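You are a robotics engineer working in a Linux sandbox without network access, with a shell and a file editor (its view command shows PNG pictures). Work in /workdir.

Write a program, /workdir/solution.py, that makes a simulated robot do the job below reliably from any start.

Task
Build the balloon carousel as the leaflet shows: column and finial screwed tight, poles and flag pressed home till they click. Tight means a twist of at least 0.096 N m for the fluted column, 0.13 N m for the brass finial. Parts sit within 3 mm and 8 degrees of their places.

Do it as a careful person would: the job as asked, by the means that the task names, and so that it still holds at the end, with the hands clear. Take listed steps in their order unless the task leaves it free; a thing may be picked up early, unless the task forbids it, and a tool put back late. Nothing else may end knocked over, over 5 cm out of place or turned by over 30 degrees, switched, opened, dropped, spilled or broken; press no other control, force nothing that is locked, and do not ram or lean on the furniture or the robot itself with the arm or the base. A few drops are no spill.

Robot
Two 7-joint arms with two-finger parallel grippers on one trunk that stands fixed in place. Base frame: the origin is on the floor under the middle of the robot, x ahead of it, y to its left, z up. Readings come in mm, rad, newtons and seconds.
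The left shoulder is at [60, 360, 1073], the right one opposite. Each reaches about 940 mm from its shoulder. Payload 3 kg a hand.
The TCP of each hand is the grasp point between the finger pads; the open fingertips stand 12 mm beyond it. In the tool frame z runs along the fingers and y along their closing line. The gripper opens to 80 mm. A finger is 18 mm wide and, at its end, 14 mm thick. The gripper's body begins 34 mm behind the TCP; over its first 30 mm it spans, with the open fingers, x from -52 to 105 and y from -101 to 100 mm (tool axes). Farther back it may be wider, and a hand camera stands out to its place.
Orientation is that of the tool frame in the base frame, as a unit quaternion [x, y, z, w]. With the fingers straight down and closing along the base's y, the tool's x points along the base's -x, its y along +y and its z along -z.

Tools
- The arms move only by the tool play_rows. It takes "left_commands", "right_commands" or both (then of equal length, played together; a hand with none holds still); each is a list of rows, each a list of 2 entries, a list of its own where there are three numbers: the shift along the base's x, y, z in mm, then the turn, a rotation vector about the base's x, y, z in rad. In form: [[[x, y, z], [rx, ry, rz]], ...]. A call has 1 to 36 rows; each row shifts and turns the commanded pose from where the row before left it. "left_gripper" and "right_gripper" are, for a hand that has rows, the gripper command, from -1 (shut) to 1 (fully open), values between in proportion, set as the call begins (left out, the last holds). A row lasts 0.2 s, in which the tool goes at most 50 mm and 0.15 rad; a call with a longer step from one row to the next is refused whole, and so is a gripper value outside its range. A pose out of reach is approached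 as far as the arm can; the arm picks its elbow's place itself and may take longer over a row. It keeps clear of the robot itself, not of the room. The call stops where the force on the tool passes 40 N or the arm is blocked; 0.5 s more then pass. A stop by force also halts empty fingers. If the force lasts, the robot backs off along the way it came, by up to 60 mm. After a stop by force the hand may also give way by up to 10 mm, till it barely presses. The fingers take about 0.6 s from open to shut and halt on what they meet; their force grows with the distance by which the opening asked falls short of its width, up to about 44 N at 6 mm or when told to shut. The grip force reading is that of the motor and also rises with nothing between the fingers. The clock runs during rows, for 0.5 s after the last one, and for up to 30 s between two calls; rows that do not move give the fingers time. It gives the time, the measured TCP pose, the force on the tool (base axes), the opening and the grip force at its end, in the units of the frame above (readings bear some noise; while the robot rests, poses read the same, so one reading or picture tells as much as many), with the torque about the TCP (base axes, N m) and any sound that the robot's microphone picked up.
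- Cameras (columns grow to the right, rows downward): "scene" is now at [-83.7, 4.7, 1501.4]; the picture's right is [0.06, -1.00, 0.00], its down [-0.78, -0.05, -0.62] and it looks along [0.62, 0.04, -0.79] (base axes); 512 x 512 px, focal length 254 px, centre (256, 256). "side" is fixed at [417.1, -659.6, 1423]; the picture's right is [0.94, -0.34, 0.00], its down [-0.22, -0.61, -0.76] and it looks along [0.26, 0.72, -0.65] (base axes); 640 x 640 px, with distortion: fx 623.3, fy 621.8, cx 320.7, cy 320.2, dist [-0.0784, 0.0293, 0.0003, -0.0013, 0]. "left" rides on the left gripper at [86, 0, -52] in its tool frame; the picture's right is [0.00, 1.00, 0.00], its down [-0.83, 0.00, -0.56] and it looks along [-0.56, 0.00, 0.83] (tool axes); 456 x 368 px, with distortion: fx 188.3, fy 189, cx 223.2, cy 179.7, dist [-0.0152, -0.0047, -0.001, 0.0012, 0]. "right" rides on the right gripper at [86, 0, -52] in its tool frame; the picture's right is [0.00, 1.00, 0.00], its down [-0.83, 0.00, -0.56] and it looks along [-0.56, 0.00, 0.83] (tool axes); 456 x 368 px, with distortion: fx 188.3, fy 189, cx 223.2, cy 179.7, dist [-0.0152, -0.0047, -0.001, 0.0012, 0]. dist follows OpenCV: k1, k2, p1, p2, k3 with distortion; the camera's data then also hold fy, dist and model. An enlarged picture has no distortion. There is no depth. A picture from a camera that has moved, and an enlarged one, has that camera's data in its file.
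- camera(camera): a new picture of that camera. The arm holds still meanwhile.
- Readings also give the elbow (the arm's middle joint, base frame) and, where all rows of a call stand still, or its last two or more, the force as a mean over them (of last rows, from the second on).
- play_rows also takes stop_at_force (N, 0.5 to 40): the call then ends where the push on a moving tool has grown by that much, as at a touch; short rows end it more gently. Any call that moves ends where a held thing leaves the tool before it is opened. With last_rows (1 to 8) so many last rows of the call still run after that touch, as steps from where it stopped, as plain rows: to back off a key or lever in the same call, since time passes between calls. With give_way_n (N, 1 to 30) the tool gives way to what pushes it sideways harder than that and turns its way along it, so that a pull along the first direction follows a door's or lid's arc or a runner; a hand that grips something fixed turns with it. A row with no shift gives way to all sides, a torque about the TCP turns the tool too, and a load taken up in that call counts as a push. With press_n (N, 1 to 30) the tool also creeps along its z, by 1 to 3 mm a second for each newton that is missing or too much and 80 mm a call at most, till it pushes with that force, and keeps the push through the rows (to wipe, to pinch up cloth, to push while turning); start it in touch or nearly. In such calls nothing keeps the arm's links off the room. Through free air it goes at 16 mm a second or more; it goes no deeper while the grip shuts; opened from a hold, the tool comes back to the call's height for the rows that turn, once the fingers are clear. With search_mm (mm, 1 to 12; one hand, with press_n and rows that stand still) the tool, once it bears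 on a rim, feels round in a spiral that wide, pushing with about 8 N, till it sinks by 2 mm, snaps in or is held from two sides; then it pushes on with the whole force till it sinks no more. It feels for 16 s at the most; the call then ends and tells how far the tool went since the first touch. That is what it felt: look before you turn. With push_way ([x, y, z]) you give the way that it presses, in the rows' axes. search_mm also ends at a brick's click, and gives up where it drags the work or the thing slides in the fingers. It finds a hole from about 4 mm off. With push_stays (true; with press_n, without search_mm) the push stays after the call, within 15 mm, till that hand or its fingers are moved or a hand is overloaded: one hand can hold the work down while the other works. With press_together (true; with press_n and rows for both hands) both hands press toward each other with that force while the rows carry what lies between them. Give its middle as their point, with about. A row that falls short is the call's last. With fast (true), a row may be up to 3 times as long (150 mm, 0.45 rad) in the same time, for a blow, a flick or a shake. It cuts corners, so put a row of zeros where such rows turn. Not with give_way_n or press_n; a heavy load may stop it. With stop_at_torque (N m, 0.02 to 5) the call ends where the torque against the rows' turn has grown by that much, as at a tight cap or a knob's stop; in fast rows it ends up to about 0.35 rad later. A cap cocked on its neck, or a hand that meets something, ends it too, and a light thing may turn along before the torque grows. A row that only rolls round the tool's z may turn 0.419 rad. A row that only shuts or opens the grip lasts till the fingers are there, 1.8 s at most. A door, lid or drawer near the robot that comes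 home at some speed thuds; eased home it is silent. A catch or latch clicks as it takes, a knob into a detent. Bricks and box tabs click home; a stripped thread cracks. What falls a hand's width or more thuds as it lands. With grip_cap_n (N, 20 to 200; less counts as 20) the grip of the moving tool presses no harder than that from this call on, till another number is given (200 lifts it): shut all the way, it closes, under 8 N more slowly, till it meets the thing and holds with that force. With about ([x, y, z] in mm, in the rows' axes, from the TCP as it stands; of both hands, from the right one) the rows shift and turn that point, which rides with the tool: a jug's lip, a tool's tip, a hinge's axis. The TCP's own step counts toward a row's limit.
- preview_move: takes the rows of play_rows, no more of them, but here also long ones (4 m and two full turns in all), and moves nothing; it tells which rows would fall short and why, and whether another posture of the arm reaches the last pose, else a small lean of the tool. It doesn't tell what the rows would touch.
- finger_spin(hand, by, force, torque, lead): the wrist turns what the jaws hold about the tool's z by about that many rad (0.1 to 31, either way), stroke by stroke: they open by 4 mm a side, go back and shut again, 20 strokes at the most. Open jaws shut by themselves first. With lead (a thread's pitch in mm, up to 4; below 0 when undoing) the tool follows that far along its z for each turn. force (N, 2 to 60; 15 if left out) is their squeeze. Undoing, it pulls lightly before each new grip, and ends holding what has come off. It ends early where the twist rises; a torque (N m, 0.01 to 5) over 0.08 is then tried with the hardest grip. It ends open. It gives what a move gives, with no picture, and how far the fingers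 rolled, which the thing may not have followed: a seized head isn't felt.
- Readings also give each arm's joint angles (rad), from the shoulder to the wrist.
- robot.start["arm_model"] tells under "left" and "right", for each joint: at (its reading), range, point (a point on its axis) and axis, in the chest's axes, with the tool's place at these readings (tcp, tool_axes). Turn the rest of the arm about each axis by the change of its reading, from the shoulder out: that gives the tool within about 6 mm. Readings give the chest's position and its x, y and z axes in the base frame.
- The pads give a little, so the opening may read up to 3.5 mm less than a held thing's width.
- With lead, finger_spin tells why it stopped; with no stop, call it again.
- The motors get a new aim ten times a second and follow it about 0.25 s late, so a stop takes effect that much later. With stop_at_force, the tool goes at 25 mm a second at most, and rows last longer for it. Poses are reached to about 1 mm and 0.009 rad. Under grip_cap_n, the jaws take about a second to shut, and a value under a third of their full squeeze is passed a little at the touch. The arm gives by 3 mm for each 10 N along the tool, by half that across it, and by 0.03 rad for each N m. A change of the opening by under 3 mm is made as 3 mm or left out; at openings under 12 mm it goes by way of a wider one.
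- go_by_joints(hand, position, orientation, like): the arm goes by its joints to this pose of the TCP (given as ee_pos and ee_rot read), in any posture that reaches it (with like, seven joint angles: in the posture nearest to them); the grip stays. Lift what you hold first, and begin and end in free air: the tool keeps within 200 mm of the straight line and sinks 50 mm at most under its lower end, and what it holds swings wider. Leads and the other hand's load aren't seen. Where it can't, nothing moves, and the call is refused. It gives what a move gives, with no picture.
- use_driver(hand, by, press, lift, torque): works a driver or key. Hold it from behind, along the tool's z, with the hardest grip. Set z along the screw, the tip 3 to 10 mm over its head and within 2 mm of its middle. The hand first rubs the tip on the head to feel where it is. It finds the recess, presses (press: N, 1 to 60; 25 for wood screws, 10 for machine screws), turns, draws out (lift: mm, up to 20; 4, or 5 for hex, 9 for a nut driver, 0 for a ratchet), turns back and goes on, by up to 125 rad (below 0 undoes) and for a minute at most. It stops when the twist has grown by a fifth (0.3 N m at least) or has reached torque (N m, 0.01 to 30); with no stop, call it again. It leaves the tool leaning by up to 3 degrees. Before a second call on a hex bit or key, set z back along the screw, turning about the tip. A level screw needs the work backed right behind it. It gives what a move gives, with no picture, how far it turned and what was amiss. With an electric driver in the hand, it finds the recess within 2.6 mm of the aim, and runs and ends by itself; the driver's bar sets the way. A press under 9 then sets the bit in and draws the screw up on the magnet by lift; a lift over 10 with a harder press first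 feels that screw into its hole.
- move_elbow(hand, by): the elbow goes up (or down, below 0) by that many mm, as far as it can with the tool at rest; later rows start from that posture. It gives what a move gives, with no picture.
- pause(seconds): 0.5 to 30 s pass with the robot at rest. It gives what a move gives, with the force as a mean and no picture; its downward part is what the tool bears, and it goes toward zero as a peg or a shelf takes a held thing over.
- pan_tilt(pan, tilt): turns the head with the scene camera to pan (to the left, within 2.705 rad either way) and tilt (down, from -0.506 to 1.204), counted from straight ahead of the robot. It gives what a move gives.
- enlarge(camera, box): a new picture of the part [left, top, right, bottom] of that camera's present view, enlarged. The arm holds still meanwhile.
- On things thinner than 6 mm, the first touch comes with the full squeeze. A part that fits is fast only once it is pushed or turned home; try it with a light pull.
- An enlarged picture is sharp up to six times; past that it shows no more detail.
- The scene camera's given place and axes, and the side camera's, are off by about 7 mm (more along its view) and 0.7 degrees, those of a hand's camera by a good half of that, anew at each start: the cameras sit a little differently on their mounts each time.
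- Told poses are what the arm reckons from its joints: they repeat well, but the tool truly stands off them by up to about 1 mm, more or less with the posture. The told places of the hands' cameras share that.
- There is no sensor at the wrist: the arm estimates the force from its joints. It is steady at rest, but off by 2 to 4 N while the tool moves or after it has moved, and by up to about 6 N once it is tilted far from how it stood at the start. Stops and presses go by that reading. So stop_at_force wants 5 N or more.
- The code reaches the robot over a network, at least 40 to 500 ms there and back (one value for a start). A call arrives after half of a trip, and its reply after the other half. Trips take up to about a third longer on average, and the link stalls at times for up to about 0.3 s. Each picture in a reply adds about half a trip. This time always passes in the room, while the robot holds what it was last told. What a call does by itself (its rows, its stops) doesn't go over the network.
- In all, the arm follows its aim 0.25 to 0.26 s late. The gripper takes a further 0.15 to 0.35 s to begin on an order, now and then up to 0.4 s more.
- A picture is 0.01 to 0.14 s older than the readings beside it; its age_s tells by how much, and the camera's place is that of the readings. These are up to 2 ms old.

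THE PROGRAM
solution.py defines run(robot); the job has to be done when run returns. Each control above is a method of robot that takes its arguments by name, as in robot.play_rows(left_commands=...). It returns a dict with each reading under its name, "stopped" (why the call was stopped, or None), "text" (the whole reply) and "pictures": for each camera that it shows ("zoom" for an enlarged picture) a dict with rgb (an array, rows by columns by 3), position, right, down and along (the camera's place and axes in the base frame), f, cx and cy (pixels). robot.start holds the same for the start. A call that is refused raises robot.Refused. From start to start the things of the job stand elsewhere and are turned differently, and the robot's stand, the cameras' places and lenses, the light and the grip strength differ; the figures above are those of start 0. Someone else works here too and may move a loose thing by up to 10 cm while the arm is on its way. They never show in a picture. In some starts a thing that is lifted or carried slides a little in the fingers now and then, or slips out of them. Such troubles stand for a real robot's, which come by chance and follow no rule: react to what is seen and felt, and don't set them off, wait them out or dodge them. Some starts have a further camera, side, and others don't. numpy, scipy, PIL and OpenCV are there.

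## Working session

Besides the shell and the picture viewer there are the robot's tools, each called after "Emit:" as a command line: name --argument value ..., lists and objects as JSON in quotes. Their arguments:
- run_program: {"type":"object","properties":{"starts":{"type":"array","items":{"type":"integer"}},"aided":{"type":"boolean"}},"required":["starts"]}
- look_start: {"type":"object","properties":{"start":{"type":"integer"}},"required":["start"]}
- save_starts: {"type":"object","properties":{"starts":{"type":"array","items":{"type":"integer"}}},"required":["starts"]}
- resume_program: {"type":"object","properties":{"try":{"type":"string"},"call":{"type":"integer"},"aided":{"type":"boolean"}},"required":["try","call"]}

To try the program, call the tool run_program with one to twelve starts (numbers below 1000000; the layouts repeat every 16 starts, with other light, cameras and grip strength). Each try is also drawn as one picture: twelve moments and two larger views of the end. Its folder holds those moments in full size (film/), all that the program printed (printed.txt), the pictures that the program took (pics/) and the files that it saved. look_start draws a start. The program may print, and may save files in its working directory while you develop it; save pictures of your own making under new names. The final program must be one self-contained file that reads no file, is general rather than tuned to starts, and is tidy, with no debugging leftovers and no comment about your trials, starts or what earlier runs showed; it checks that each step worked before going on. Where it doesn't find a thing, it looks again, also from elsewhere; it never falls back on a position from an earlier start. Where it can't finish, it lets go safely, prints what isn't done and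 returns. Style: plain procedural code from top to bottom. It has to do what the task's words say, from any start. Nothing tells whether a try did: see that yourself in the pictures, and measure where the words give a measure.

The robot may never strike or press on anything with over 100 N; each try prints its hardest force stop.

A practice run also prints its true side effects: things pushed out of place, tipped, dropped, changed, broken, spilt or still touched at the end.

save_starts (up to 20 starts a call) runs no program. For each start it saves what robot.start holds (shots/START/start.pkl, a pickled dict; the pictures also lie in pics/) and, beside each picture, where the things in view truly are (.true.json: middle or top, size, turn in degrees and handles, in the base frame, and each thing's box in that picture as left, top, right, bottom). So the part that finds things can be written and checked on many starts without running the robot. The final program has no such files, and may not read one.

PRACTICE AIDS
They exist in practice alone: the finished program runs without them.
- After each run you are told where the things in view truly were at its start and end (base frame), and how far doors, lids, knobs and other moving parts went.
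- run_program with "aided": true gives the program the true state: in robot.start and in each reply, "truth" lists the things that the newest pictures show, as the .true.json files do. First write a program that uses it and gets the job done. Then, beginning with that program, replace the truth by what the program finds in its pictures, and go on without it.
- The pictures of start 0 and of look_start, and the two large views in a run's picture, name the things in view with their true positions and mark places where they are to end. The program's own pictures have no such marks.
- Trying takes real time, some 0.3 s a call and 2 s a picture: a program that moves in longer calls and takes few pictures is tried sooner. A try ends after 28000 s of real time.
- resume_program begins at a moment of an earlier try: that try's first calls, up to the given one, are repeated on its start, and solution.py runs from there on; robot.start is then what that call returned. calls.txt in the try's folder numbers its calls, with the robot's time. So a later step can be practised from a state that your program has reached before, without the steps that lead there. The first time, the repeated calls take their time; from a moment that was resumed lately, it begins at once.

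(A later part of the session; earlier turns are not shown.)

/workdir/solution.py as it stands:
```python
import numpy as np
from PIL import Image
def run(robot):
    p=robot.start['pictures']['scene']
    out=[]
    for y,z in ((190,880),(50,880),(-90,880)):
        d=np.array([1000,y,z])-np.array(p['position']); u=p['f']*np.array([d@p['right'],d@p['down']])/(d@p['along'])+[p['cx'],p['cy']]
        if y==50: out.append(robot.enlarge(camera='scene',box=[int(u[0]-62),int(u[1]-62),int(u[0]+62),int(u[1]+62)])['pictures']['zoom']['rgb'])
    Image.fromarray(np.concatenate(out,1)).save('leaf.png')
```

```bash
cd /workdir && cat dev/vt.py dev/fake.py dev/data.py dev/t_plan.py dev/t_find.py dev/ed.py dev/build.py dev/x_cal.py; ls /tmp/found*; ls runs | tail -30
```

```text
import sys,pickle,time; sys.path.insert(0,'/workdir/dev')
from data import *
import glob
for f in sorted(glob.glob('/workdir/src/[a-y]_*.py')): exec(compile(open(f).read(),f,'exec'))
np.set_printoptions(suppress=True,linewidth=200,precision=2)
if 'ground' not in globals():
    def ground(p): return np.full(len(p),720.)
state.update(offset={h:np.zeros(6) for h in HANDS},white={h:np.array([135.,135,135]) for h in HANDS},table=720.)
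def draw(view,items,scale=2,skip=()):
    im=cv2.resize(view['rgb'],None,fx=scale,fy=scale,interpolation=cv2.INTER_CUBIC).copy()
    for it in items:
        kind,pose=it[:2]
        P,u,n,k=seen_edges(view,kind,pose,skip or tuple(it[2:]))
        for x,y in (u+.5)*scale-.5: cv2.circle(im,(int(round(x)),int(round(y))),0 if scale<1.4 else 1,(0,255,255),-1)
    return im
def logview(run,name):
    for e in pickle.load(open(f'/workdir/runs/{run}/log.pkl','rb')):
        if e['name']==name:
            v=make_view(e['hand'],e['pic'],e['read'][e['hand']+'_opening']); v['read']=e['read']; return v
def toolpose(r,h): return np.array(r[h+'_ee_pos']),Rotation.from_quat(r[h+'_ee_rot']).as_matrix()
TN={'base':'carousel base','canopy':'striped canopy','column':'fluted column','pole':'brass pole','balloon':'little balloon','finial':'brass finial','flag':'little flag'}
def err(T,name,pose):
    k=kind_of(name); c=pose[0]+pose[1][:,2]*length_of(k)/2
    if k=='flag': c=c+pose[1][:,0]*6.5
    t=min([t for t in T if t['name']==TN[k]],key=lambda t:np.linalg.norm(t['centre']-c))
    return c-t['centre'],t
exec(open('/workdir/dev/vt.py').read())
# a kinematic stand-in for the robot, to check plans without the simulator
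class Fake:
    def __init__(s,start): s.start=start; s.r=dict(start); s.n=0; s.say=True
    def set(s,h,q):
        p,R=arm_chain(h,q[None])[0]; s.r=dict(s.r); s.r[h+'_joint angles']=q; s.r[h+'_ee_pos']=p[0]; s.r[h+'_ee_rot']=Rotation.from_matrix(R[0]).as_quat(); return s.r
    def go_by_joints(s,hand,position,orientation,like):
        if s.say: print('  gbj',hand,np.round(position),np.round(like,2))
        return s.set(hand,np.array(like))
    def play_rows(s,**k):
        h='left' if 'left_commands' in k else 'right'; rows=np.array(k[h+'_commands']); q=joints_of(h)[None]; p,R=tool_pose(h)
        for d,w in rows: p=p+d; R=turn(w)@R; q=solve_joints(h,(p[None],R[None]),q)[0]
        if s.say and rows.any(): print('  rows',h,len(rows),p.round())
        if h+'_gripper' in k: s.r=dict(s.r); s.r[h+'_opening']=40*(k[h+'_gripper']+1)
        return s.set(h,q[0])
def load_cal(s):
    cal=pickle.load(open('/tmp/cal.pkl','rb')); D=cal_log(s); r=Fake(dict(D['start'],pictures=None)); begin(r); state['white']={}
    for h in HANDS: b,state['offset'][h],state['white'][h]=cal[s,h]
    things['base']=((cal[s,'left'][0][0]+b[0])/2,b[1]); state['table']=things['base'][0][2]
    return r,D['V'],D['C'],truths(s)
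import pickle,glob,numpy as np
def survey_log(s):
    L=pickle.load(open(glob.glob(f'/workdir/runs/01[45]_start{s}/log.pkl')[0],'rb'))
    import json
    th={}
    for f in sorted(glob.glob(f'/workdir/shots/{s%16}/pics/*.true.json')):
        for t in json.load(open(f))['things']: th[(t['name'],round(t['centre'][0]/8),round(t['centre'][1]/8))]=t
    out=list(th.values())
    for t in L[-1]['things']:
        if all(np.linalg.norm(np.array(t['centre'])-o['centre'])>4 for o in out): out.append(t)
    return L[:-1],out,L[-1]['start']
def sheet(ims,cols,path,scale=1):
    import cv2
    h=max(i.shape[0] for i in ims); w=max(i.shape[1] for i in ims)
    M=np.zeros((h*((len(ims)+cols-1)//cols),w*cols,3),np.uint8)
    for k,i in enumerate(ims):
        if i.ndim==2: i=np.stack([i]*3,-1)
        M[k//cols*h:k//cols*h+i.shape[0],k%cols*w:k%cols*w+i.shape[1]]=np.clip(i,0,255)
    if scale!=1: M=cv2.resize(M,None,fx=scale,fy=scale,interpolation=cv2.INTER_AREA if scale<1 else cv2.INTER_CUBIC)
    cv2.imwrite(path,M[...,::-1])
def truths(s):
    return survey_log(16+s%16)[1]
def cal_log(s):
    return pickle.load(open(glob.glob(f'/workdir/runs/*_start{s}/log.pkl')[0],'rb'))
exec(open('/workdir/dev/fake.py').read())
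for s in map(int,sys.argv[1:]):
    r,V,C,T=load_cal(s); r.say=False; th,st=pickle.load(open(f'/tmp/found{s}.pkl','rb')); things.update(th); state['levels']={h:state['table'] for h in HANDS}
    map_room(V); map_table(V); park(r,'left'); park(r,'right')
    def pick_up(robot,name,goals,skews=(0,)):
        p=plan_grasp(name,goals,skews); print('  base',things['base'][0],'->',goals['poses'][0][0],p and (p['hand'],round(p['cost'],1)))
        if p: set_base((goals['poses'][0][0],goals['poses'][1][0]))
        return False
    print(s,'base',things['base'][0]); bring_base_near(r)
    for name in ("column", *POLES, *BALLOONS, "canopy", "finial", "flag"):
        t0=time.time(); g=seat_goals(name); p=plan_grasp(name,g,(0,)); note_=''
        if not p:
            g2=spare_goals(name,things[name]); p=plan_grasp(name,g2,(0,-.4,.4,-.8,.8)); note_='RELOCATE'
            if not p: print('   ',name,'NO PLAN',things[name][0]); things.pop(name); continue
            print('   ',name,note_,p['hand'],things[name][0],things[name][1][:,2]); things.pop(name); continue
        w=grasps(name,(0,)); tool=tuple(x[p['choice']] for x in w['tool']); held=compose(invert(tool),things[name]); was=things.pop(name)
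        j,c=rank_goals(p['hand'],held,w['opening'],g,[other(p['hand'])]); k=c.argmin()
        sl=np.degrees(slant_of(held))
        if abs(sl)>1 or p['cost']>5.5: print('   ',name,p['hand'],was[0].round(),'cost',round(p['cost'],1),'slant',round(sl),'h',g['heights'][k],'t',round(time.time()-t0,1))
        seats[name]=(g['seats'][k],LEVEL); set_base(things['base'])
exec(open('/workdir/dev/fake.py').read())
ims=[]
for s in map(int,sys.argv[1:]):
    r,V,C,T=load_cal(s); t00=time.time(); map_room(V); map_table(V); line=''
    for name in ('canopy',)+BALLOONS+('column',)+POLES+('finial','flag'):
        t0=time.time()
        f=search(V,name,spots_for(name))
        f=[f]
        if f[0][0] is None: print('  NONE',name); continue
        things[name]=f[0][0]; e,t=err(T,name,f[0][0])
        tl=np.degrees(tilt(f[0][0][1])); line+=f' {f[0][1]:.2f}'
        if np.abs(e).max()>(4.5 if name=='flag' else 3) or abs(tl-t['tilt'])>6 or f[0][1]<0.4 or len(f)>1: print('  ',name,e,'tilt',round(tl),t['tilt'],np.array([x[1] for x in f]),round(time.time()-t0,1))
    map_table(V); print(s,line,round(time.time()-t00))
    im2=np.zeros(state['heights'].shape+(3,)); im2[...,0]=state['boards']*12; im2[...,2]=state['heights']*4
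    for i in (im2,): i[((state['back']-400)/4).astype(int),np.arange(len(MAP_Y))]=255; i[int((state['front']-400)/4)]=255; i[:,int((state['wall']+640)/4)]=255
    ims+=[im2]
    pickle.dump((dict(things),{k:v for k,v in state.items() if k!='lens'}),open(f'/tmp/found{s}.pkl','wb'))
sheet(ims,4,f'/tmp/m1_{sys.argv[1]}.png',1.1)
class Ed:
    def __init__(s,p): s.p='/workdir/'+p; s.s=open(s.p).read()
    def __enter__(s): return s
    def __exit__(s,t,*a):
        if t is None: open(s.p,'w').write(s.s)
    def rep(s,a,b):
        assert s.s.count(a)==1,(s.s.count(a),a)
        s.s=s.s.replace(a,b)
    def between(s,a,b,new):
        i=s.s.index(a); j=s.s.index(b,i) if b else len(s.s)
        s.s=s.s[:i]+new+s.s[j:]
import sys,glob
dev=sys.argv[1:]
s=''.join(open(f).read() for f in sorted(glob.glob('/workdir/src/[a-y]_*.py')))
for f in dev: s+='\n\n'+open(f).read()
open('/workdir/solution.py','w').write(s); compile(s,'s','exec'); print(len(s.splitlines()),'lines')
import pickle,time
def run(robot):
    begin(robot)
    T={}
    for t in robot.start['truth']: T[(t['name'],tuple(t['centre']))]=t
    V=survey(robot)
    keep=lambda V:[{k:v[k] for k in ('hand','rgb','f','told','opening','centre','tool')} for v in V]
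    state['white']={h:balance_white([v for v in V if v['hand']==h]) for h in HANDS}
    t0=time.process_time()
    f=search(V,'base',grid(np.arange(500,950,10),np.arange(-400,450,10),np.arange(640,860,15)))
    things['base']=f[0][0]
    calibrate(views_of(V,things['base'][0]+42*UP)); map_room(V)
    print(things['base'][0],f[0][1],state['wall'],time.process_time()-t0)
    state['heights']=state['boards']*0+160
    state['wall']=max(state['wall']+20,453)
    C=circle_base(robot)
    print(len(C),time.process_time()-t0,state['reading']['time'])
    pickle.dump(dict(V=keep(V),C=keep(C),start={k:v for k,v in robot.start.items() if k!='pictures'}),open('log.pkl','wb'))
/tmp/found32.pkl
/tmp/found33.pkl
/tmp/found34.pkl
/tmp/found35.pkl
/tmp/found36.pkl
/tmp/found37.pkl
/tmp/found38.pkl
/tmp/found39.pkl
014_start18
014_start19
014_start20
014_start21
014_start22
014_start23
014_start24
014_start25
014_start26
014_start27
015_start28
015_start29
015_start30
015_start31
016_start32
016_start33
016_start34
016_start35
016_start36
016_start37
016_start38
016_start39
017_start42
017_start43
018_start1
018_start12
018_start15
018_start2
018_start5
018_start7
```

View /workdir/start0/pics/000_side.png

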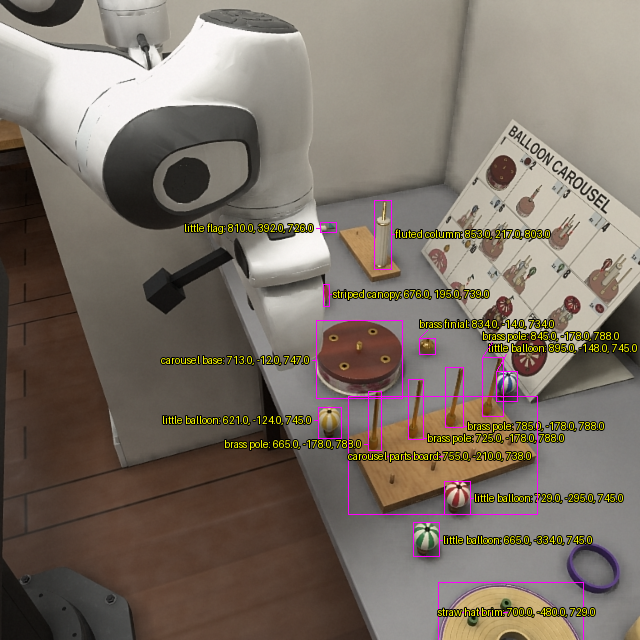

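```bash
cd /workdir && ls runs | head -20; ls runs/016_start32; cat runs/016_start32/printed.txt | tail -40; ls runs/018_start1 runs/018_start1/pics; cat dev/lib0.py
```

```text
002_start0
003_start0
004_start0
005_start10
006_start10
007_start10
008_start10
009_start10
010_start10
011_start10
012_start10
013_start0
014_start16
014_start17
014_start18
014_start19
014_start20
014_start21
014_start22
014_start23
calls.txt
film
film.png
log.pkl
pics
printed.txt
solution.py
[708.19590154 -10.74284033 729.50680826] 0.5379047604478949 480.0 2.8536518170000003
10 3.887473857 60.7
runs/018_start1:
calls.txt
film
film.png
leaf.png
pics
printed.txt
solution.py

runs/018_start1/pics:
000_left.json
000_left.png
000_right.json
000_right.png
000_scene.json
000_scene.png
000_side.json
000_side.png
001_zoom.json
001_zoom.png
import numpy as np, cv2, json
from PIL import Image
from scipy.spatial.transform import Rotation as Rot
DOWN = Rot.from_quat([0,1,0,0])
S={}
def note(r):
    S['r']=r
    return r
def pose(h):
    r=S['r']; return np.array(r[h+'_ee_pos'],float), Rot.from_quat(r[h+'_ee_rot'])
def orient(yaw=0,pitch=0):
    return Rot.from_euler('z',yaw,degrees=True)*Rot.from_euler('y',-pitch,degrees=True)*DOWN
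def move(robot,h,p,R=None,step=40,**kw):
    p0,R0=pose(h)
    if R is None: R=R0
    d=np.array(p,float)-p0; w=(R*R0.inv()).as_rotvec()
    n=int(max(1,np.ceil(np.linalg.norm(d)/step),np.ceil(np.linalg.norm(w)/0.14)))
    rows=[[list(d/n),list(w/n)]]*n
    for i in range(0,n,36):
        r=note(robot.play_rows(**{h+'_commands':rows[i:i+36]},**kw))
    if r['stopped']: print('STOP',r['stopped'])
    return r
def cam(robot,h):
    return robot.camera(camera=h)['pictures'][h]
def project(c,P):
    d=np.atleast_2d(P)-c['position']
    x=d@c['right']/(d@c['along']); y=d@c['down']/(d@c['along'])
    if 'dist' in c:
        k1,k2,p1,p2,k3=c['dist']; r2=x*x+y*y; g=1+k1*r2+k2*r2*r2+k3*r2**3
        x,y=x*g+2*p1*x*y+p2*(r2+2*x*x), y*g+p1*(r2+2*y*y)+2*p2*x*y
    return np.stack([c['cx']+c['f']*x,c['cy']+c.get('fy',c['f'])*y],-1)
def zoom(robot,h,c,P,half,name=None):
    u,v=project(c,P)[0]
    H,W=c['rgb'].shape[:2]
    hv=half*H/W
    u=np.clip(u,half,W-half); v=np.clip(v,hv,H-hv)
    z=robot.enlarge(camera=h,box=[int(u-half),int(v-hv),int(u+half),int(v+hv)])['pictures']['zoom']
    if name: Image.fromarray(z['rgb']).save(name+'.png')
    return z
def look(robot,h,P,dist,yaw,pitch):
    R=orient(yaw,pitch)
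    al=R.apply([-0.5613,0,0.8276]); c=np.array(P)-al*dist
    p=c-R.apply([86,0,-52])
    print('look',p.round())
    move(robot,h,p,R)
    return cam(robot,h)
import pickle
LOG=[]
def keep(name,z,h=None):
    r=S['r']
    LOG.append(dict(name=name,pic=z,hand=h,read={k:v for k,v in r.items() if k not in('pictures','text')}))
def dump():
    pickle.dump(LOG,open('log.pkl','wb'))
def nominal(h):
    p,R=pose(h)
    return dict(position=p+R.apply([86,0,-52]),right=R.apply([0,1,0]),down=R.apply([-0.8276,0,-0.5613]),along=R.apply([-0.5613,0,0.8276]),f=188.3,fy=189,cx=223.2,cy=179.7,dist=[-0.0152,-0.0047,-0.001,0.0012,0],rgb=np.zeros((368,456,3)))
def aim(robot,h,P,dist,yaw,pitch,roll=0):
    R=orient(yaw,pitch)*Rot.from_euler('x',roll,degrees=True)
    al=R.apply([-0.5613,0,0.8276]); c=np.array(P)-al*dist
    p=c-R.apply([86,0,-52])
    r=move(robot,h,p,R)
    q,Q=pose(h)
    print('aim',p.round(1),(q-p).round(1),(Q*R.inv()).as_rotvec().round(4),r[h+'_joint angles'],r[h+'_force'],r[h+'_ft_torque'])
def snap(robot,h,P,size,name):
    c=nominal(h)
    half=max(38,size/2*188/np.linalg.norm(np.array(P)-c['position']))
    z=zoom(robot,h,c,P,half,name); keep(name,z,h); return z
def truth(robot,name):
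    out=[]
    for t in S.get('truth',[]):
        if t['name']==name: out.append(t)
    return out
def show(r,h,tag=''):
    extra=[l for l in r['text'].split('\n') if not l.startswith(('left_','right_','chest','head','time','left joints','right joints'))]
    print(tag,'t',r['time'],r[h+'_ee_pos'],r[h+'_ee_rot'],'F',r[h+'_force'],'T',r[h+'_ft_torque'],'op',r[h+'_opening'],r[h+'_grip_force'],extra)
ZERO=[[0,0,0],[0,0,0]]
def grip(robot,h,mm,**kw):
    r=note(robot.play_rows(**{h+'_commands':[ZERO],h+'_gripper':float(np.clip(mm/40-1,-1,1))},**kw)); return r
def settle(robot,h,p,R,n=3):
    for i in range(n):
        move(robot,h,p,R)
        q,Q=pose(h)
        e=q-p; w=(Q*R.inv()).as_rotvec()
        print('  settle',e.round(1),w.round(4))
        if np.linalg.norm(e)<0.3 and np.linalg.norm(w)<0.003: break
def tr(r,names):
    for t in r.get('truth',[]):
        if t['name'] in names: print('   ',t['name'],t['centre'],t['yaw'],t['tilt'],t['foot_top_z'])
def yaws(robot,h,names=('fluted column','carousel base','brass finial')):
    r=robot.camera(camera=h)
    return {t['name'][-6:]:(t['yaw'],t['centre']) for t in r['truth'] if t['name'] in names and t['centre'][2]>740}
```

```bash
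cd /workdir/runs && for d in 00[5-9]_start10 01[0-2]_start10; do echo "=== $d"; sed -n '/^def run/,$p' $d/solution.py | cut -c1-220 | head -70; done | head -230
```

```text
=== 005_start10
def run(robot):
    note(robot.start)
    print(robot.start['truth'])
    h='left'
    move(robot,'right',[520,-300,1030])
    R=orient(0,0)
    for p in ([700,150,950],[771,199,930]):
        r=move(robot,h,p,R); show(r,h,'moved')
        for i in range(2):
            r=note(robot.pause(seconds=0.5)); show(r,h,'pause')
            c=cam(robot,h); q,Q=pose(h); print(Q.inv().apply(c['position']-q).round(2),Q.inv().apply(c['along']).round(4),Q.inv().apply(c['right']).round(4))
        settle(robot,h,np.array(p),R,5)
    r=robot.preview_move(left_commands=[[[100,0,0],[0,0,0]]]); print(r['text'],r.keys())
    grip(robot,h,45)
    settle(robot,h,np.array([771,199,848]),R)
    r=grip(robot,h,0); show(r,h,'grip')
    r=move(robot,h,[771,199,900]); show(r,h,'lift')
    r=move(robot,h,[690,60,990]); show(r,h,'lift')
    snap(robot,h,[690,60,940],140,'col_own')
    P=np.array([690,60,990-114])
    aim(robot,'right',P,230,60,60)
    snap(robot,'right',P+[0,0,60],190,'col_side')
    snap(robot,'right',P,60,'col_side2')
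    r=move(robot,h,[690,60,1000],orient(-120,50)); show(r,h,'tilt')
    q,Q=pose(h); P=q+Q.apply([0,0,114])
    snap(robot,'right',P,60,'col_under')
    dump()
=== 006_start10
def run(robot):
    note(robot.start)
    h='left'
    R=orient(0,0)
    move(robot,h,[771,199,930],R)
    grip(robot,h,45)
    settle(robot,h,np.array([771,199,849]),R,2)
    r=grip(robot,h,0); show(r,h,'grip')
    r=move(robot,h,[771,199,900]); show(r,h,'lift')
    r=move(robot,h,[697,-72,905]); show(r,h,'lift')
    settle(robot,h,np.array([697,-72,893]),R)
    snap(robot,h,[697,-72,775],60,'c0')
    r=move(robot,h,[697,-72,873],step=2,stop_at_force=6); show(r,h,'touch')
    snap(robot,h,[697,-72,775],60,'c1')
    r=note(robot.play_rows(left_commands=[ZERO]*5,press_n=8)); show(r,h,'press')
    snap(robot,h,[697,-72,775],60,'c2')
    for i in range(3):
        r=note(robot.finger_spin(hand=h,by=9,force=30,torque=0.2,lead=1.25)); show(r,h,'spin')
        snap(robot,h,[697,-72,775],60,f'c{3+i}')
        tr(robot.camera(camera=h),['fluted column','carousel base'])
    dump()
=== 007_start10
def run(robot):
    note(robot.pause(seconds=0.5))
    h='left'
    grip(robot,h,45)
    move(robot,h,[697.3,-72,876],orient(-90))
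    move(robot,h,[697.3,-72,876],orient(10))
    settle(robot,h,np.array([697.3,-72,867]),orient(10),2)
    r=grip(robot,h,0); show(r,h,'grip')
    r=note(robot.play_rows(left_commands=[ZERO]*8,press_n=25)); show(r,h,'press')
    for i in range(22):
        r=note(robot.play_rows(left_commands=[[[0,0,0],[0,0,-0.03]]]*4,press_n=25)); show(r,h,'turn')
        print('    ',Rot.from_quat(r['left_ee_rot']).as_euler('zyx',degrees=True).round(1),yaws(robot,h))
=== 008_start10
def run(robot):
    note(robot.pause(seconds=0.5))
    h='left'
    grip(robot,h,45)
    move(robot,h,pose(h)[0]+[0,0,80])
    move(robot,h,[620,200,1000],orient(0))
    h='right'
    B=np.array([699,-71]); 
    for k,P in enumerate([[594,-214],[654,-211],[714,-208],[774,-204]]):
        a=np.radians(70+45+90*k); H=B+46*np.array([np.cos(a),np.sin(a)])
        R=orient(0)
        move(robot,h,[*P,900],R); grip(robot,h,30)
        settle(robot,h,np.array([*P,846]),R,2)
        r=grip(robot,h,0); show(r,h,'grip')
        r=move(robot,h,[*P,900]); show(r,h,'lift')
        if k==0:
            move(robot,h,[600,-100,1080])
            Q=np.array([600,-100,1080-119])
            aim(robot,'left',Q+[0,0,60],230,-50,56)
            snap(robot,'left',Q+[0,0,60],180,'p_side'); snap(robot,'left',Q+[0,0,12],60,'p_side2')
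            snap(robot,h,Q+[0,0,12],60,'p_own'); snap(robot,h,Q+[0,0,60],150,'p_own2')
            move(robot,'left',[620,200,1000],orient(0))
        move(robot,h,[*pose(h)[0][:2],1030])
        R=orient([25,25+90,25,25-90+0][k] if k!=3 else 115)
        move(robot,h,[*H,1030],R)
        settle(robot,h,np.array([*H,886]),R,2)
        snap(robot,h,[*H,765],60,f'p{k}_0')
        if k==0:
            for i in range(22):
                r=note(robot.play_rows(right_commands=[[[0,0,-1.2],[0,0,0]]])); show(r,h,'step')
                if r['right_force'][2]>32: break
        else:
            r=move(robot,h,[*H,865],step=2,stop_at_force=6); show(r,h,'touch')
            r=note(robot.play_rows(right_commands=[ZERO]*8,press_n=28)); show(r,h,'press')
        snap(robot,h,[*H,765],60,f'p{k}_1')
        r=grip(robot,h,30)
        move(robot,h,[*H,950])
        tr(robot.camera(camera='scene'),['brass pole','carousel base'])
    dump()
=== 009_start10
def run(robot):
    note(robot.pause(seconds=0.5))
    h='right'
    B=np.array([699,-70.5]); 
    for k,P in enumerate([[553,-365],[677,-354],[760,-343],[658,49]]):
        a=np.radians(70+45+90*k); H=B+46*np.array([np.cos(a),np.sin(a)])
        R=orient(0)
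        move(robot,h,[*pose(h)[0][:2],980])
        move(robot,h,[*P,980],R); grip(robot,h,55)
        if k==3: R=orient(60); move(robot,h,[*P,980],R)
        settle(robot,h,np.array([*P,759]),R,2)
        r=grip(robot,h,0,grip_cap_n=25); show(r,h,'grip')
        r=move(robot,h,[*P,980]); show(r,h,'lift')
        if k==0:
            move(robot,h,[600,-100,1050])
            Q=np.array([600,-100,1050-20])
            aim(robot,'left',Q,180,-30,56)
            snap(robot,'left',Q,80,'b_side')
            snap(robot,h,Q,80,'b_own')
            move(robot,h,[600,-100,1130])
            snap(robot,'left',Q+[0,0,80],80,'b_under')
            move(robot,'left',[620,200,1000],orient(0))
        R=orient([25,115,25,115][k])
        move(robot,h,[*H,980],R)
        settle(robot,h,np.array([*H,918]),R,2)
        snap(robot,h,[*H,880],60,f'b{k}_0')
        r=move(robot,h,[*H,870],step=4,stop_at_force=6); show(r,h,'down')
        snap(robot,h,[*H,850],90,f'b{k}_1')
        r=grip(robot,h,45); show(r,h,'open')
        r=move(robot,h,[*H,950]); show(r,h,'up')
        tr(robot.camera(camera='scene'),['little balloon','carousel base'])
    move(robot,h,[560,-300,1030],orient(0))
    # canopy
    h='left'; P=[576,174]
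    move(robot,h,[*P,900],orient(0)); grip(robot,h,50)
    snap(robot,h,[*P,745],170,'k_table')
    settle(robot,h,np.array([*P,759]),orient(0),2)
    r=grip(robot,h,0); show(r,h,'grip')
    snap(robot,h,[*P,745],120,'k_own0')
    move(robot,h,[*P,1000]); move(robot,h,[600,100,1050])
    snap(robot,h,[600,100,1030],140,'k_own')
    Q=np.array([600,100,1030])
    aim(robot,'right',Q,260,30,56)
    snap(robot,'right',Q,160,'k_side')
    move(robot,h,[600,100,1160])
    snap(robot,'right',Q+[0,0,110],160,'k_under')
    move(robot,h,[600,100,1000])
    move(robot,'right',[450,-100,1250],orient(0))
    for i,(yaw,pit) in enumerate([(0,0),(90,0),(180,0)]):
        move(robot,'right',[450,0,1150],Rot.from_euler('y',25,degrees=True)*orient(yaw))
        c=robot.camera(camera='scene')['pictures']['scene']
        q,Q=pose('right')
        z=zoom(robot,'scene',c,q+Q.apply([0,0,-110]),90,f'hand{i}'); keep(f'hand{i}',z,'right')
    move(robot,'right',[560,-300,1030],orient(0))
    dump()
=== 010_start10
def run(robot):
    note(robot.pause(seconds=0.5))
    h='left'
    B=np.array([699,-70.3]); 
    move(robot,'right',[450,-420,1030],orient(0))
    R=orient(22)
    move(robot,h,[*B,1000],R)
    settle(robot,h,np.array([*B,936]),R,3)
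    snap(robot,h,[*B,900],160,'k0')
    r=move(robot,h,[*B,885],step=3,stop_at_force=6); show(r,h,'down')
    snap(robot,h,[*B,870],160,'k1')
    r=grip(robot,h,50); move(robot,h,[*B,980]); tr(robot.camera(camera='scene'),['striped canopy','carousel base'])
    snap(robot,h,[*B,880],160,'k2')
    P=[716,205]; R=orient(24)
    move(robot,h,[*P,980],R); grip(robot,h,45)
    settle(robot,h,np.array([*P,737]),R,2)
    r=grip(robot,h,0,grip_cap_n=200); show(r,h,'grip')
    move(robot,h,[*P,980]); move(robot,h,[650,100,1050],orient(0))
    Q=np.array([650,100,1048])
    snap(robot,h,Q,50,'f_own')
    aim(robot,'right',Q,260,30,56)
    snap(robot,'right',Q,50,'f_side')
    move(robot,h,[650,100,1160])
    snap(robot,'right',Q+[0,0,110],50,'f_under')
    move(robot,h,[650,100,1000],orient(-60))
    snap(robot,'right',[650,100,1080],330,'hand_a')
    move(robot,h,[650,100,1000],orient(30))
    snap(robot,'right',[650,100,1080],330,'hand_b')
    move(robot,'right',[450,-420,1030],orient(0))
    R=orient(0)
    move(robot,h,[*B,1000],R)
    settle(robot,h,np.array([*B,922]),R,3)
    snap(robot,h,[*B,900],60,'f0')
    r=move(robot,h,[*B,900],step=2,stop_at_force=6); show(r,h,'down')
    snap(robot,h,[*B,900],60,'f1')
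    for i in range(3):
        r=note(robot.finger_spin(hand=h,by=7,force=20,torque=0.2,lead=1.0)); show(r,h,'spin')
        print(yaws(robot,h))
    dump()
=== 011_start10
def run(robot):
    note(robot.pause(seconds=0.5))
    h='left'
    B=np.array([699,-70.3]); 
    for i in range(3):
        r=note(robot.finger_spin(hand=h,by=6,force=20,torque=0.06,lead=1.0)); show(r,h,'spin')
        print(yaws(robot,h))
    print(r['text'])
    grip(robot,h,45)
    q,Q=pose(h); y=(Q*DOWN.inv()).as_euler('zyx',degrees=True)[0]; print(y)
    move(robot,h,[*B,912],orient(-90)); move(robot,h,[*B,912],orient(10))
    settle(robot,h,np.array([*B,908]),orient(10),2)
    r=grip(robot,h,0); show(r,h,'grip')
    r=note(robot.play_rows(left_commands=[ZERO]*8,press_n=15)); show(r,h,'press')
    for i in range(14):
        r=note(robot.play_rows(left_commands=[[[0,0,0],[0,0,-0.04]]]*5,press_n=15)); show(r,h,'turn')
        print('    ',yaws(robot,h))
    grip(robot,h,45); move(robot,h,[*B,1000]); move(robot,h,[*B,1000],orient(-60))
    # flag
    C=np.array([696.6,107.9])
    move(robot,h,[*C,1000],orient(-25))
    aim(robot,h,[*C,727],170,-25,0); snap(robot,h,[*C,727],60,'g_table')
    move(robot,h,[*C,850],orient(65-180)); grip(robot,h,35)
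    settle(robot,h,np.array([*C,734]),orient(65-180),2)
    r=grip(robot,h,0); show(r,h,'grip')
    snap(robot,h,[*C,727],60,'g_own')
    move(robot,h,[*C,900]); move(robot,h,[650,100,1050],orient(-60))
    Q=np.array([650,100,1043])
    aim(robot,'right',Q,260,30,56)
    snap(robot,'right',Q,50,'g_side')
```

```bash
cd /workdir/runs && for d in 008_start10 011_start10 012_start10; do echo "=== $d"; cut -c1-330 $d/printed.txt | head -45; done
```

```text
=== 008_start10
  settle [0.6 0.6 0.3] [-0.002  0.    -0.002]
  settle [-0.1 -0.4  0.4] [0.    0.    0.008]
grip t 144.2 [593.9, -214.2, 846.3] [-0.004, 1.0, 0.0, 0.0] F [-0.6, -0.3, -1.1] T [-0.04, -0.25, -0.03] op 4.9 38.0 []
lift t 145.2 [593.5, -214.3, 899.7] [-0.004, 1.0, 0.0, -0.001] F [-1.0, 0.8, -1.6] T [-0.12, -0.21, -0.12] op 4.9 38.2 []
aim [ 510.8    6.3 1062.6] [-0.7 -0.1 -0. ] [0.0015 0.0001 0.0086] [0.606, -0.047, 0.155, 2.274, 2.171, 0.108, -2.227] [-0.4, 1.8, 0.5] [-0.16, 0.03, -0.18]
  settle [ 0.3  0.4 -0.7] [-0.002  -0.0004 -0.0007]
  settle [-0.1  0.3  0.3] [-0.0024  0.0015 -0.0007]
step t 159.1 [679.4, -28.7, 884.8] [-0.216, 0.976, -0.001, -0.001] F [0.1, 0.8, -1.9] T [-0.08, -0.03, -0.06] op 4.9 38.0 []
step t 159.8 [679.6, -29.0, 883.8] [-0.216, 0.976, -0.001, -0.001] F [-0.3, -0.2, -1.5] T [-0.11, -0.06, -0.02] op 4.9 37.9 []
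step t 160.6 [679.7, -29.2, 882.6] [-0.216, 0.976, -0.001, -0.001] F [0.0, -0.1, -1.6] T [-0.05, -0.09, -0.01] op 4.9 37.9 []
step t 161.4 [679.6, -29.1, 881.4] [-0.216, 0.976, -0.001, -0.001] F [0.0, 0.5, -2.8] T [-0.06, -0.1, 0.01] op 4.9 38.4 []
step t 162.1 [679.5, -29.1, 880.1] [-0.216, 0.976, -0.001, -0.001] F [-0.1, 0.5, -1.4] T [-0.14, -0.21, -0.06] op 4.9 38.2 []
step t 162.9 [679.6, -29.1, 878.8] [-0.216, 0.976, -0.001, -0.001] F [0.4, 0.3, -1.1] T [-0.07, 0.03, 0.0] op 4.9 38.0 []
step t 163.7 [679.4, -29.1, 877.8] [-0.216, 0.976, -0.001, -0.001] F [-0.5, 1.1, -1.4] T [-0.18, -0.14, 0.11] op 4.9 38.0 []
step t 164.4 [679.3, -29.2, 876.7] [-0.216, 0.976, -0.001, -0.001] F [-0.4, 2.2, -1.9] T [-0.23, -0.03, -0.06] op 4.9 37.9 []
step t 165.2 [679.6, -29.1, 875.4] [-0.216, 0.976, -0.001, -0.001] F [-1.5, 1.6, -1.1] T [-0.15, -0.29, -0.06] op 4.9 37.7 []
step t 166.0 [679.5, -29.4, 874.2] [-0.216, 0.976, -0.001, -0.001] F [-0.8, 1.1, -2.4] T [-0.2, -0.27, 0.03] op 4.9 37.7 []
step t 166.8 [680.6, -29.5, 873.0] [-0.216, 0.976, 0.0, -0.001] F [-1.3, 1.4, -1.0] T [-0.16, -0.07, -0.11] op 4.9 37.8 []
step t 167.5 [680.4, -29.5, 871.7] [-0.216, 0.976, -0.001, -0.001] F [-1.7, 0.8, -1.6] T [-0.17, -0.1, 0.0] op 4.9 37.8 []
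step t 168.3 [680.4, -29.5, 871.3] [-0.216, 0.976, -0.001, -0.001] F [-1.7, 1.1, 0.3] T [-0.2, -0.04, -0.02] op 4.9 38.0 []
step t 169.1 [680.5, -29.4, 871.3] [-0.216, 0.976, -0.001, -0.001] F [-2.0, 0.9, 2.9] T [-0.24, 0.02, -0.01] op 4.9 37.7 []
step t 169.8 [680.2, -29.3, 871.2] [-0.216, 0.976, -0.002, 0.0] F [-0.8, 0.5, 4.2] T [-0.29, -0.01, -0.05] op 4.9 38.1 []
step t 170.6 [680.7, -29.1, 871.2] [-0.216, 0.976, -0.001, 0.0] F [-1.4, 0.9, 6.5] T [-0.34, 0.0, -0.06] op 4.9 38.1 []
step t 171.4 [680.5, -29.3, 871.2] [-0.216, 0.976, -0.001, 0.001] F [-0.3, 1.4, 7.0] T [-0.27, -0.12, -0.05] op 4.9 37.8 []
step t 172.1 [680.7, -28.8, 871.3] [-0.216, 0.976, -0.002, 0.001] F [-0.6, 1.2, 9.4] T [-0.42, -0.02, -0.01] op 4.9 37.6 []
step t 172.9 [680.9, -29.0, 871.3] [-0.216, 0.976, -0.001, 0.002] F [-0.8, 1.5, 10.8] T [-0.38, -0.01, -0.02] op 4.9 38.4 []
step t 173.7 [681.4, -28.8, 870.2] [-0.216, 0.976, 0.001, 0.003] F [-2.0, 1.2, 13.1] T [-0.29, -0.04, -0.03] op 4.9 37.5 ['heard: snap']
step t 174.4 [681.4, -28.7, 870.2] [-0.216, 0.976, 0.0, 0.003] F [-3.3, 0.7, 15.1] T [-0.28, -0.03, -0.02] op 4.9 37.7 []
step t 175.2 [681.5, -28.7, 870.2] [-0.216, 0.976, 0.0, 0.003] F [-4.3, 0.1, 17.0] T [-0.28, -0.03, -0.01] op 4.9 38.0 []
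    carousel base [699.0, -71.0, 747.0] 70.0 0 [720.0, 774.0]
    brass pole [679.0, -29.0, 812.0] -61.0 0 [751.0, 873.0]
    brass pole [654.0, -211.0, 788.0] -87.0 0 [727.0, 849.0]
    brass pole [714.0, -208.0, 788.0] -87.0 0 [727.0, 849.0]
    brass pole [774.0, -204.0, 788.0] -87.0 0 [727.0, 849.0]
  settle [0.7 0.4 0.6] [-0.004 -0.002  0.002]
  settle [ 0.5 -0.9 -0.8] [ 0.006  0.006 -0.006]
grip t 183.9 [654.5, -211.9, 845.3] [0.003, 1.0, 0.002, -0.003] F [-1.1, 1.4, -2.0] T [-0.19, -0.18, -0.13] op 4.9 38.5 []
lift t 185.0 [653.0, -210.7, 900.2] [0.003, 1.0, 0.002, -0.003] F [-1.2, 0.6, -1.3] T [-0.06, -0.25, 0.01] op 4.9 37.5 []
  settle [ 1.   0.3 -0.2] [-0.0005 -0.0044  0.0101]
  settle [-0.4  0.1 -0.3] [-0.0012  0.0055  0.0012]
STOP stopped in row 11 (right hand): the force on the tool changed by as much as was asked; the commanded pose now lies on the row's line, as far along as the tool got
touch t 195.0 [657.1, -90.1, 870.6] [0.844, -0.537, -0.002, 0.001] F [-0.8, 0.8, 0.9] T [-0.1, -0.2, 0.02] op 4.9 37.7 ["stopped in row 11 (right hand): the force on the tool changed by as much as was asked; the commanded pose now lies on the row's line, as far along as the tool got"]
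press t 197.2 [657.4, -89.9, 866.0] [0.844, -0.537, 0.002, -0.004] F [-10.9, -6.0, 27.6] T [-0.09, -0.27, -0.07] op 4.9 38.3 ['heard: snap']
    carousel base [699.0, -71.0, 747.0] 70.0 0 [720.0, 774.0]
    brass pole [679.0, -29.0, 812.0] -61.0 0 [751.0, 873.0]
=== 011_start10
spin t 572.5 [698.6, -69.9, 910.0] [0.393, 0.919, 0.008, 0.005] F [-1.1, 0.1, -1.8] T [-0.11, -0.02, -0.1] op 38.8 0.1 ['stops so far: 2, the hardest at 53 N', 'fingers rolled: 6.004', 'strokes: 10']
{'l base': (70.0, [699.0, -70.0, 747.0]), 'column': (-69.0, [699.0, -70.0, 832.0]), 'finial': (-154.0, [699.0, -70.0, 908.0])}
spin t 629.2 [698.4, -70.0, 909.6] [0.25, 0.968, 0.007, 0.006] F [0.5, 0.2, -0.7] T [-0.06, 0.09, -0.17] op 37.8 0.0 ['stops so far: 2, the hardest at 53 N', 'fingers rolled: 6.004', 'strokes: 9']
{'l base': (70.0, [699.0, -70.0, 747.0]), 'column': (-69.0, [699.0, -70.0, 832.0]), 'finial': (-135.0, [699.0, -70.0, 907.0])}
spin t 675.6 [699.0, -70.5, 908.6] [0.517, 0.856, 0.009, 0.002] F [-0.5, -0.8, -0.2] T [-0.02, 0.03, -0.11] op 37.8 0.1 ['stops so far: 2, the hardest at 53 N', 'fingers rolled: 4.52', 'strokes: 8', 'stopped: the twist at the wrist rose to the torque asked for']
{'l base': (70.0, [699.0, -70.0, 747.0]), 'column': (-69.0, [699.0, -70.0, 832.0]), 'finial': (-46.0, [699.0, -70.0, 906.0])}
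time: 675.6
left_ee_pos: [699.0, -70.5, 908.6]
left_ee_rot: [0.517, 0.856, 0.009, 0.002]
left_force: [-0.5, -0.8, -0.2]
left_mean force: [-0.48, -0.79, -0.2]
left_ft_torque: [-0.02, 0.03, -0.11]
left_opening: 37.8
left_grip_force: 0.1
left_joint angles: [0.499, 0.909, 0.157, 1.107, -0.157, 1.134, -0.424]
left_elbow: [317.0, 205.0, 1203.1]
right_ee_pos: [451.1, -419.3, 1030.2]
right_ee_rot: [-0.004, 1.0, -0.003, 0.001]
right_force: [-0.4, 0.8, -1.2]
right_mean force: [-0.45, 0.77, -1.19]
right_ft_torque: [-0.13, 0.03, 0.01]
right_opening: 45.1
right_grip_force: 0.1
right_joint angles: [-0.682, -0.476, 0.52, 2.606, 0.274, 0.972, -0.377]
right_elbow: [23.1, -277.1, 1387.0]
chest position: [-0.1, 0.0, 1073.0]
chest axes: [[1.0, 0.0, 0.0], [0.0, 1.0, 0.0], [0.0, 0.0, 1.0]]
head pan, tilt: [-0.106, 0.654]
stops so far: 2, the hardest at 53 N
fingers rolled: 4.52
strokes: 8
stopped: the twist at the wrist rose to the torque asked for
-62.25673362502518
  settle [ 0.   0.1 -0.3] [ 0.0022 -0.0018  0.0017]
  settle [-0.1  0.2 -0.1] [-0.006  -0.0005 -0.0063]
grip t 684.6 [699.0, -70.3, 907.9] [-0.084, 0.996, -0.003, 0.0] F [-0.1, -2.0, -1.2] T [0.02, -0.08, -0.05] op 24.1 38.0 ['stops so far: 2, the hardest at 53 N']
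press t 686.8 [699.3, -70.6, 907.8] [-0.085, 0.996, -0.003, 0.001] F [-7.5, 3.4, 16.4] T [0.09, -0.05, -0.04] op 23.8 38.0 ['stops so far: 2, the hardest at 53 N']
turn t 688.4 [699.3, -70.5, 907.7] [0.013, 1.0, -0.004, 0.0] F [-5.9, 2.5, 16.3] T [-0.04, 0.2, 0.12] op 24.1 38.4 ['stops so far: 2, the hardest at 53 N']
     {'l base': (70.0, [699.0, -70.0, 747.0]), 'column': (-69.0, [699.0, -70.0, 832.0]), 'finial': (-57.0, [699.0, -70.0, 906.0])}
turn t 690.0 [699.5, -70.5, 907.3] [0.107, 0.994, -0.004, 0.001] F [-6.6, 0.6, 14.9] T [-0.04, -0.01, 0.14] op 24.1 38.1 ['stops so far: 2, the hardest at 53 N']
     {'l base': (70.0, [699.0, -70.0, 747.0]), 'column': (-69.0, [699.0, -70.0, 832.0]), 'finial': (-67.0, [699.0, -70.0, 906.0])}
turn t 691.7 [699.8, -70.6, 905.9] [0.21, 0.978, -0.004, 0.002] F [-2.8, -1.1, 13.2] T [-0.1, -0.04, 0.1] op 24.1 37.6 ['stops so far: 2, the hardest at 53 N']
     {'l base': (70.0, [699.0, -70.0, 747.0]), 'column': (-69.0, [699.0, -70.0, 832.0]), 'finial': (-68.0, [699.0, -70.0, 906.0])}
turn t 693.4 [700.3, -71.2, 904.9] [0.306, 0.952, -0.001, 0.001] F [-2.0, -0.4, 14.7] T [0.0, 0.08, 0.04] op 23.8 38.6 ['stops so far: 2, the hardest at 53 N']
     {'l base': (70.0, [699.0, -70.0, 747.0]), 'column': (-69.0, [699.0, -70.0, 832.0]), 'finial': (-69.0, [699.0, -70.0, 906.0])}
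=== 012_start10
free
[-0.04, -0.04, -0.01] [-0.9, -0.3, -0.4] [-0.05, -0.04, -0.02] [-0.04, -0.04, -0.02]
[-0.01, 0.05, 0.0] [-0.8, -0.3, 0.4] [0.0, 0.08, -0.01] [0.01, 0.06, 0.01]
[-0.06, 0.04, -0.15] [-0.7, 0.5, 0.4] [-0.06, 0.05, -0.15] [-0.08, 0.05, -0.14]
[-0.12, 0.03, -0.23] [-1.0, 0.4, 0.5] [-0.11, 0.05, -0.23] [-0.12, 0.05, -0.23]
  settle [-0.4  0.4 -0.2] [ 0.0072  0.0053 -0.0033]
  settle [ 0.8 -0.6  0.2] [-0.0016 -0.0023 -0.0033]
  settle [-0.3  0.3  0.2] [-0.0036 -0.0027  0.0049]
grip t 707.0 [698.9, -70.2, 905.5] [-0.176, 0.984, -0.002, 0.001] F [0.4, 0.4, -2.8] T [-0.19, 0.06, -0.1] op 23.4 37.3 ['stops so far: 2, the hardest at 53 N']
[-0.17, 0.05, -0.06] [-2.0, 0.3, -3.4] 23.4 [699.1, -70.3, 905.5] 15.2 [('l base', 70.0), ('column', -69.0), ('finial', -52.0)] []
[-0.15, 0.12, 0.0] [-0.9, 0.7, -2.7] 23.4 [699.1, -70.4, 905.5] 10.1 [('l base', 70.0), ('column', -69.0), ('finial', -57.0)] []
[0.0, -0.07, 0.05] [-1.6, -0.3, -3.6] 23.4 [699.1, -70.4, 905.5] 5.0 [('l base', 70.0), ('column', -69.0), ('finial', -62.0)] []
[-0.01, -0.03, 0.07] [-1.4, -0.5, -3.7] 23.4 [699.1, -70.3, 905.5] 0.0 [('l base', 70.0), ('column', -69.0), ('finial', -67.0)] []
[-0.03, 0.01, 0.1] [-0.9, 0.1, -2.5] 23.4 [699.2, -70.1, 905.4] -5.2 [('l base', 68.0), ('column', -71.0), ('finial', -72.0)] []
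[0.06, -0.07, 0.02] [-1.9, -3.0, -2.3] 23.4 [698.1, -70.5, 905.2] -10.6 [('l base', 64.0), ('column', -75.0), ('finial', -77.0)] []
[0.06, -0.13, 0.13] [0.4, 1.1, -1.4] 23.4 [699.5, -69.3, 905.1] -15.5 [('l base', 60.0), ('column', -80.0), ('finial', -82.0)] []
[-0.09, 0.19, -0.02] [-1.4, -3.0, -3.4] 23.4 [697.9, -71.8, 905.6] -21.0 [('l base', 54.0), ('column', -85.0), ('finial', -88.0)] []
[0.13, -0.03, -0.11] [-3.4, 0.3, -2.7] 23.4 [698.5, -69.8, 905.5] -26.0 [('l base', 49.0), ('column', -90.0), ('finial', -93.0)] []
[0.07, -0.16, -0.06] [0.9, 0.2, -3.7] 23.4 [699.2, -69.7, 905.2] -31.2 [('l base', 44.0), ('column', -95.0), ('finial', -98.0)] []
[0.13, -0.05, -0.03] [-4.4, 0.3, -2.4] 23.4 [698.7, -69.9, 905.3] -36.5 [('l base', 39.0), ('column', -100.0), ('finial', -103.0)] []
[-0.09, 0.1, 0.02] [-0.3, -1.4, -5.0] 23.4 [698.5, -70.5, 905.1] -41.4 [('l base', 34.0), ('column', -105.0), ('finial', -108.0)] []
[-0.07, 0.01, 0.13] [-1.5, 2.1, -4.3] 23.4 [698.9, -69.7, 905.2] -46.4 [('l base', 30.0), ('column', -110.0), ('finial', -113.0)] []
[-0.01, 0.18, -0.03] [-0.4, -2.9, -4.9] 23.4 [698.1, -71.1, 905.2] -52.0 [('l base', 24.0), ('column', -115.0), ('finial', -119.0)] []
[0.06, -0.04, -0.11] [-2.8, 1.4, -5.4] 23.4 [699.3, -69.0, 905.4] -57.0 [('l base', 19.0), ('column', -120.0), ('finial', -124.0)] []
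[0.1, -0.08, -0.13] [2.0, -1.7, -6.0] 23.4 [699.2, -70.9, 905.4] -62.3 [('l base', 14.0), ('column', -125.0), ('finial', -129.0)] []
[0.21, 0.02, -0.07] [-3.3, -0.8, -3.8] 23.4 [698.0, -70.4, 905.4] -67.2 [('l base', 9.0), ('column', -130.0), ('finial', -134.0)] []
[0.17, -0.12, 0.06] [-1.0, 1.0, -4.1] 23.4 [698.9, -69.5, 904.9] -72.2 [('l base', 4.0), ('column', -135.0), ('finial', -139.0)] []
[0.01, 0.03, -0.01] [-4.0, -2.1, -4.3] 23.4 [698.4, -70.9, 905.1] -77.5 [('l base', -1.0), ('column', -140.0), ('finial', -144.0)] []
[-0.16, -0.09, 0.06] [1.1, -0.4, -4.5] 23.4 [699.1, -70.2, 905.2] -83.0 [('l base', -6.0), ('column', -146.0), ('finial', -150.0)] []
[-0.05, -0.05, 0.07] [-2.1, 0.3, -4.4] 23.4 [698.6, -70.2, 905.1] -87.9 [('l base', -11.0), ('column', -150.0), ('finial', -155.0)] []
[0.09, -0.01, 0.11] [-0.9, 0.3, -3.9] 23.4 [699.1, -69.7, 905.1] -93.0 [('l base', -15.0), ('column', -155.0), ('finial', -160.0)] []
[0.11, 0.15, 0.04] [-1.8, -2.0, -3.3] 23.4 [697.9, -70.5, 905.0] -98.2 [('l base', -20.0), ('column', -160.0), ('finial', -165.0)] []
[-0.07, -0.03, -0.08] [2.3, -0.7, -3.9] 23.4 [699.4, -70.1, 905.2] -103.6 [('l base', -26.0), ('column', -165.0), ('finial', -170.0)] []
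[0.07, -0.1, 0.08] [-2.4, 1.1, -3.4] 23.4 [698.7, -69.9, 905.1] -108.6 [('l base', -30.0), ('column', -170.0), ('finial', -175.0)] []
[0.05, 0.0, 0.0] [-1.1, -0.3, -3.1] 23.4 [699.1, -70.2, 905.1] -113.6 [('l base', -35.0), ('column', -174.0), ('finial', 180.0)] []
before lift t 767.4 [699.1, -70.2, 905.1] [0.837, 0.548, 0.0, -0.001] F [-1.1, -0.3, -2.8] T [0.05, -0.02, -0.03] op 23.4 37.6 ['stops so far: 2, the hardest at 53 N']
time: 767.4
left_ee_pos: [699.1, -70.2, 905.1]
left_ee_rot: [0.837, 0.548, 0.0, -0.001]
left_force: [-1.1, -0.3, -2.8]
left_mean force: [-1.2, -0.31, -3.02]
left_ft_torque: [0.05, -0.02, -0.03]
left_opening: 23.4
left_grip_force: 37.6
left_joint angles: [0.4, 0.935, 0.319, 1.096, -0.281, 1.15, -1.274]
```

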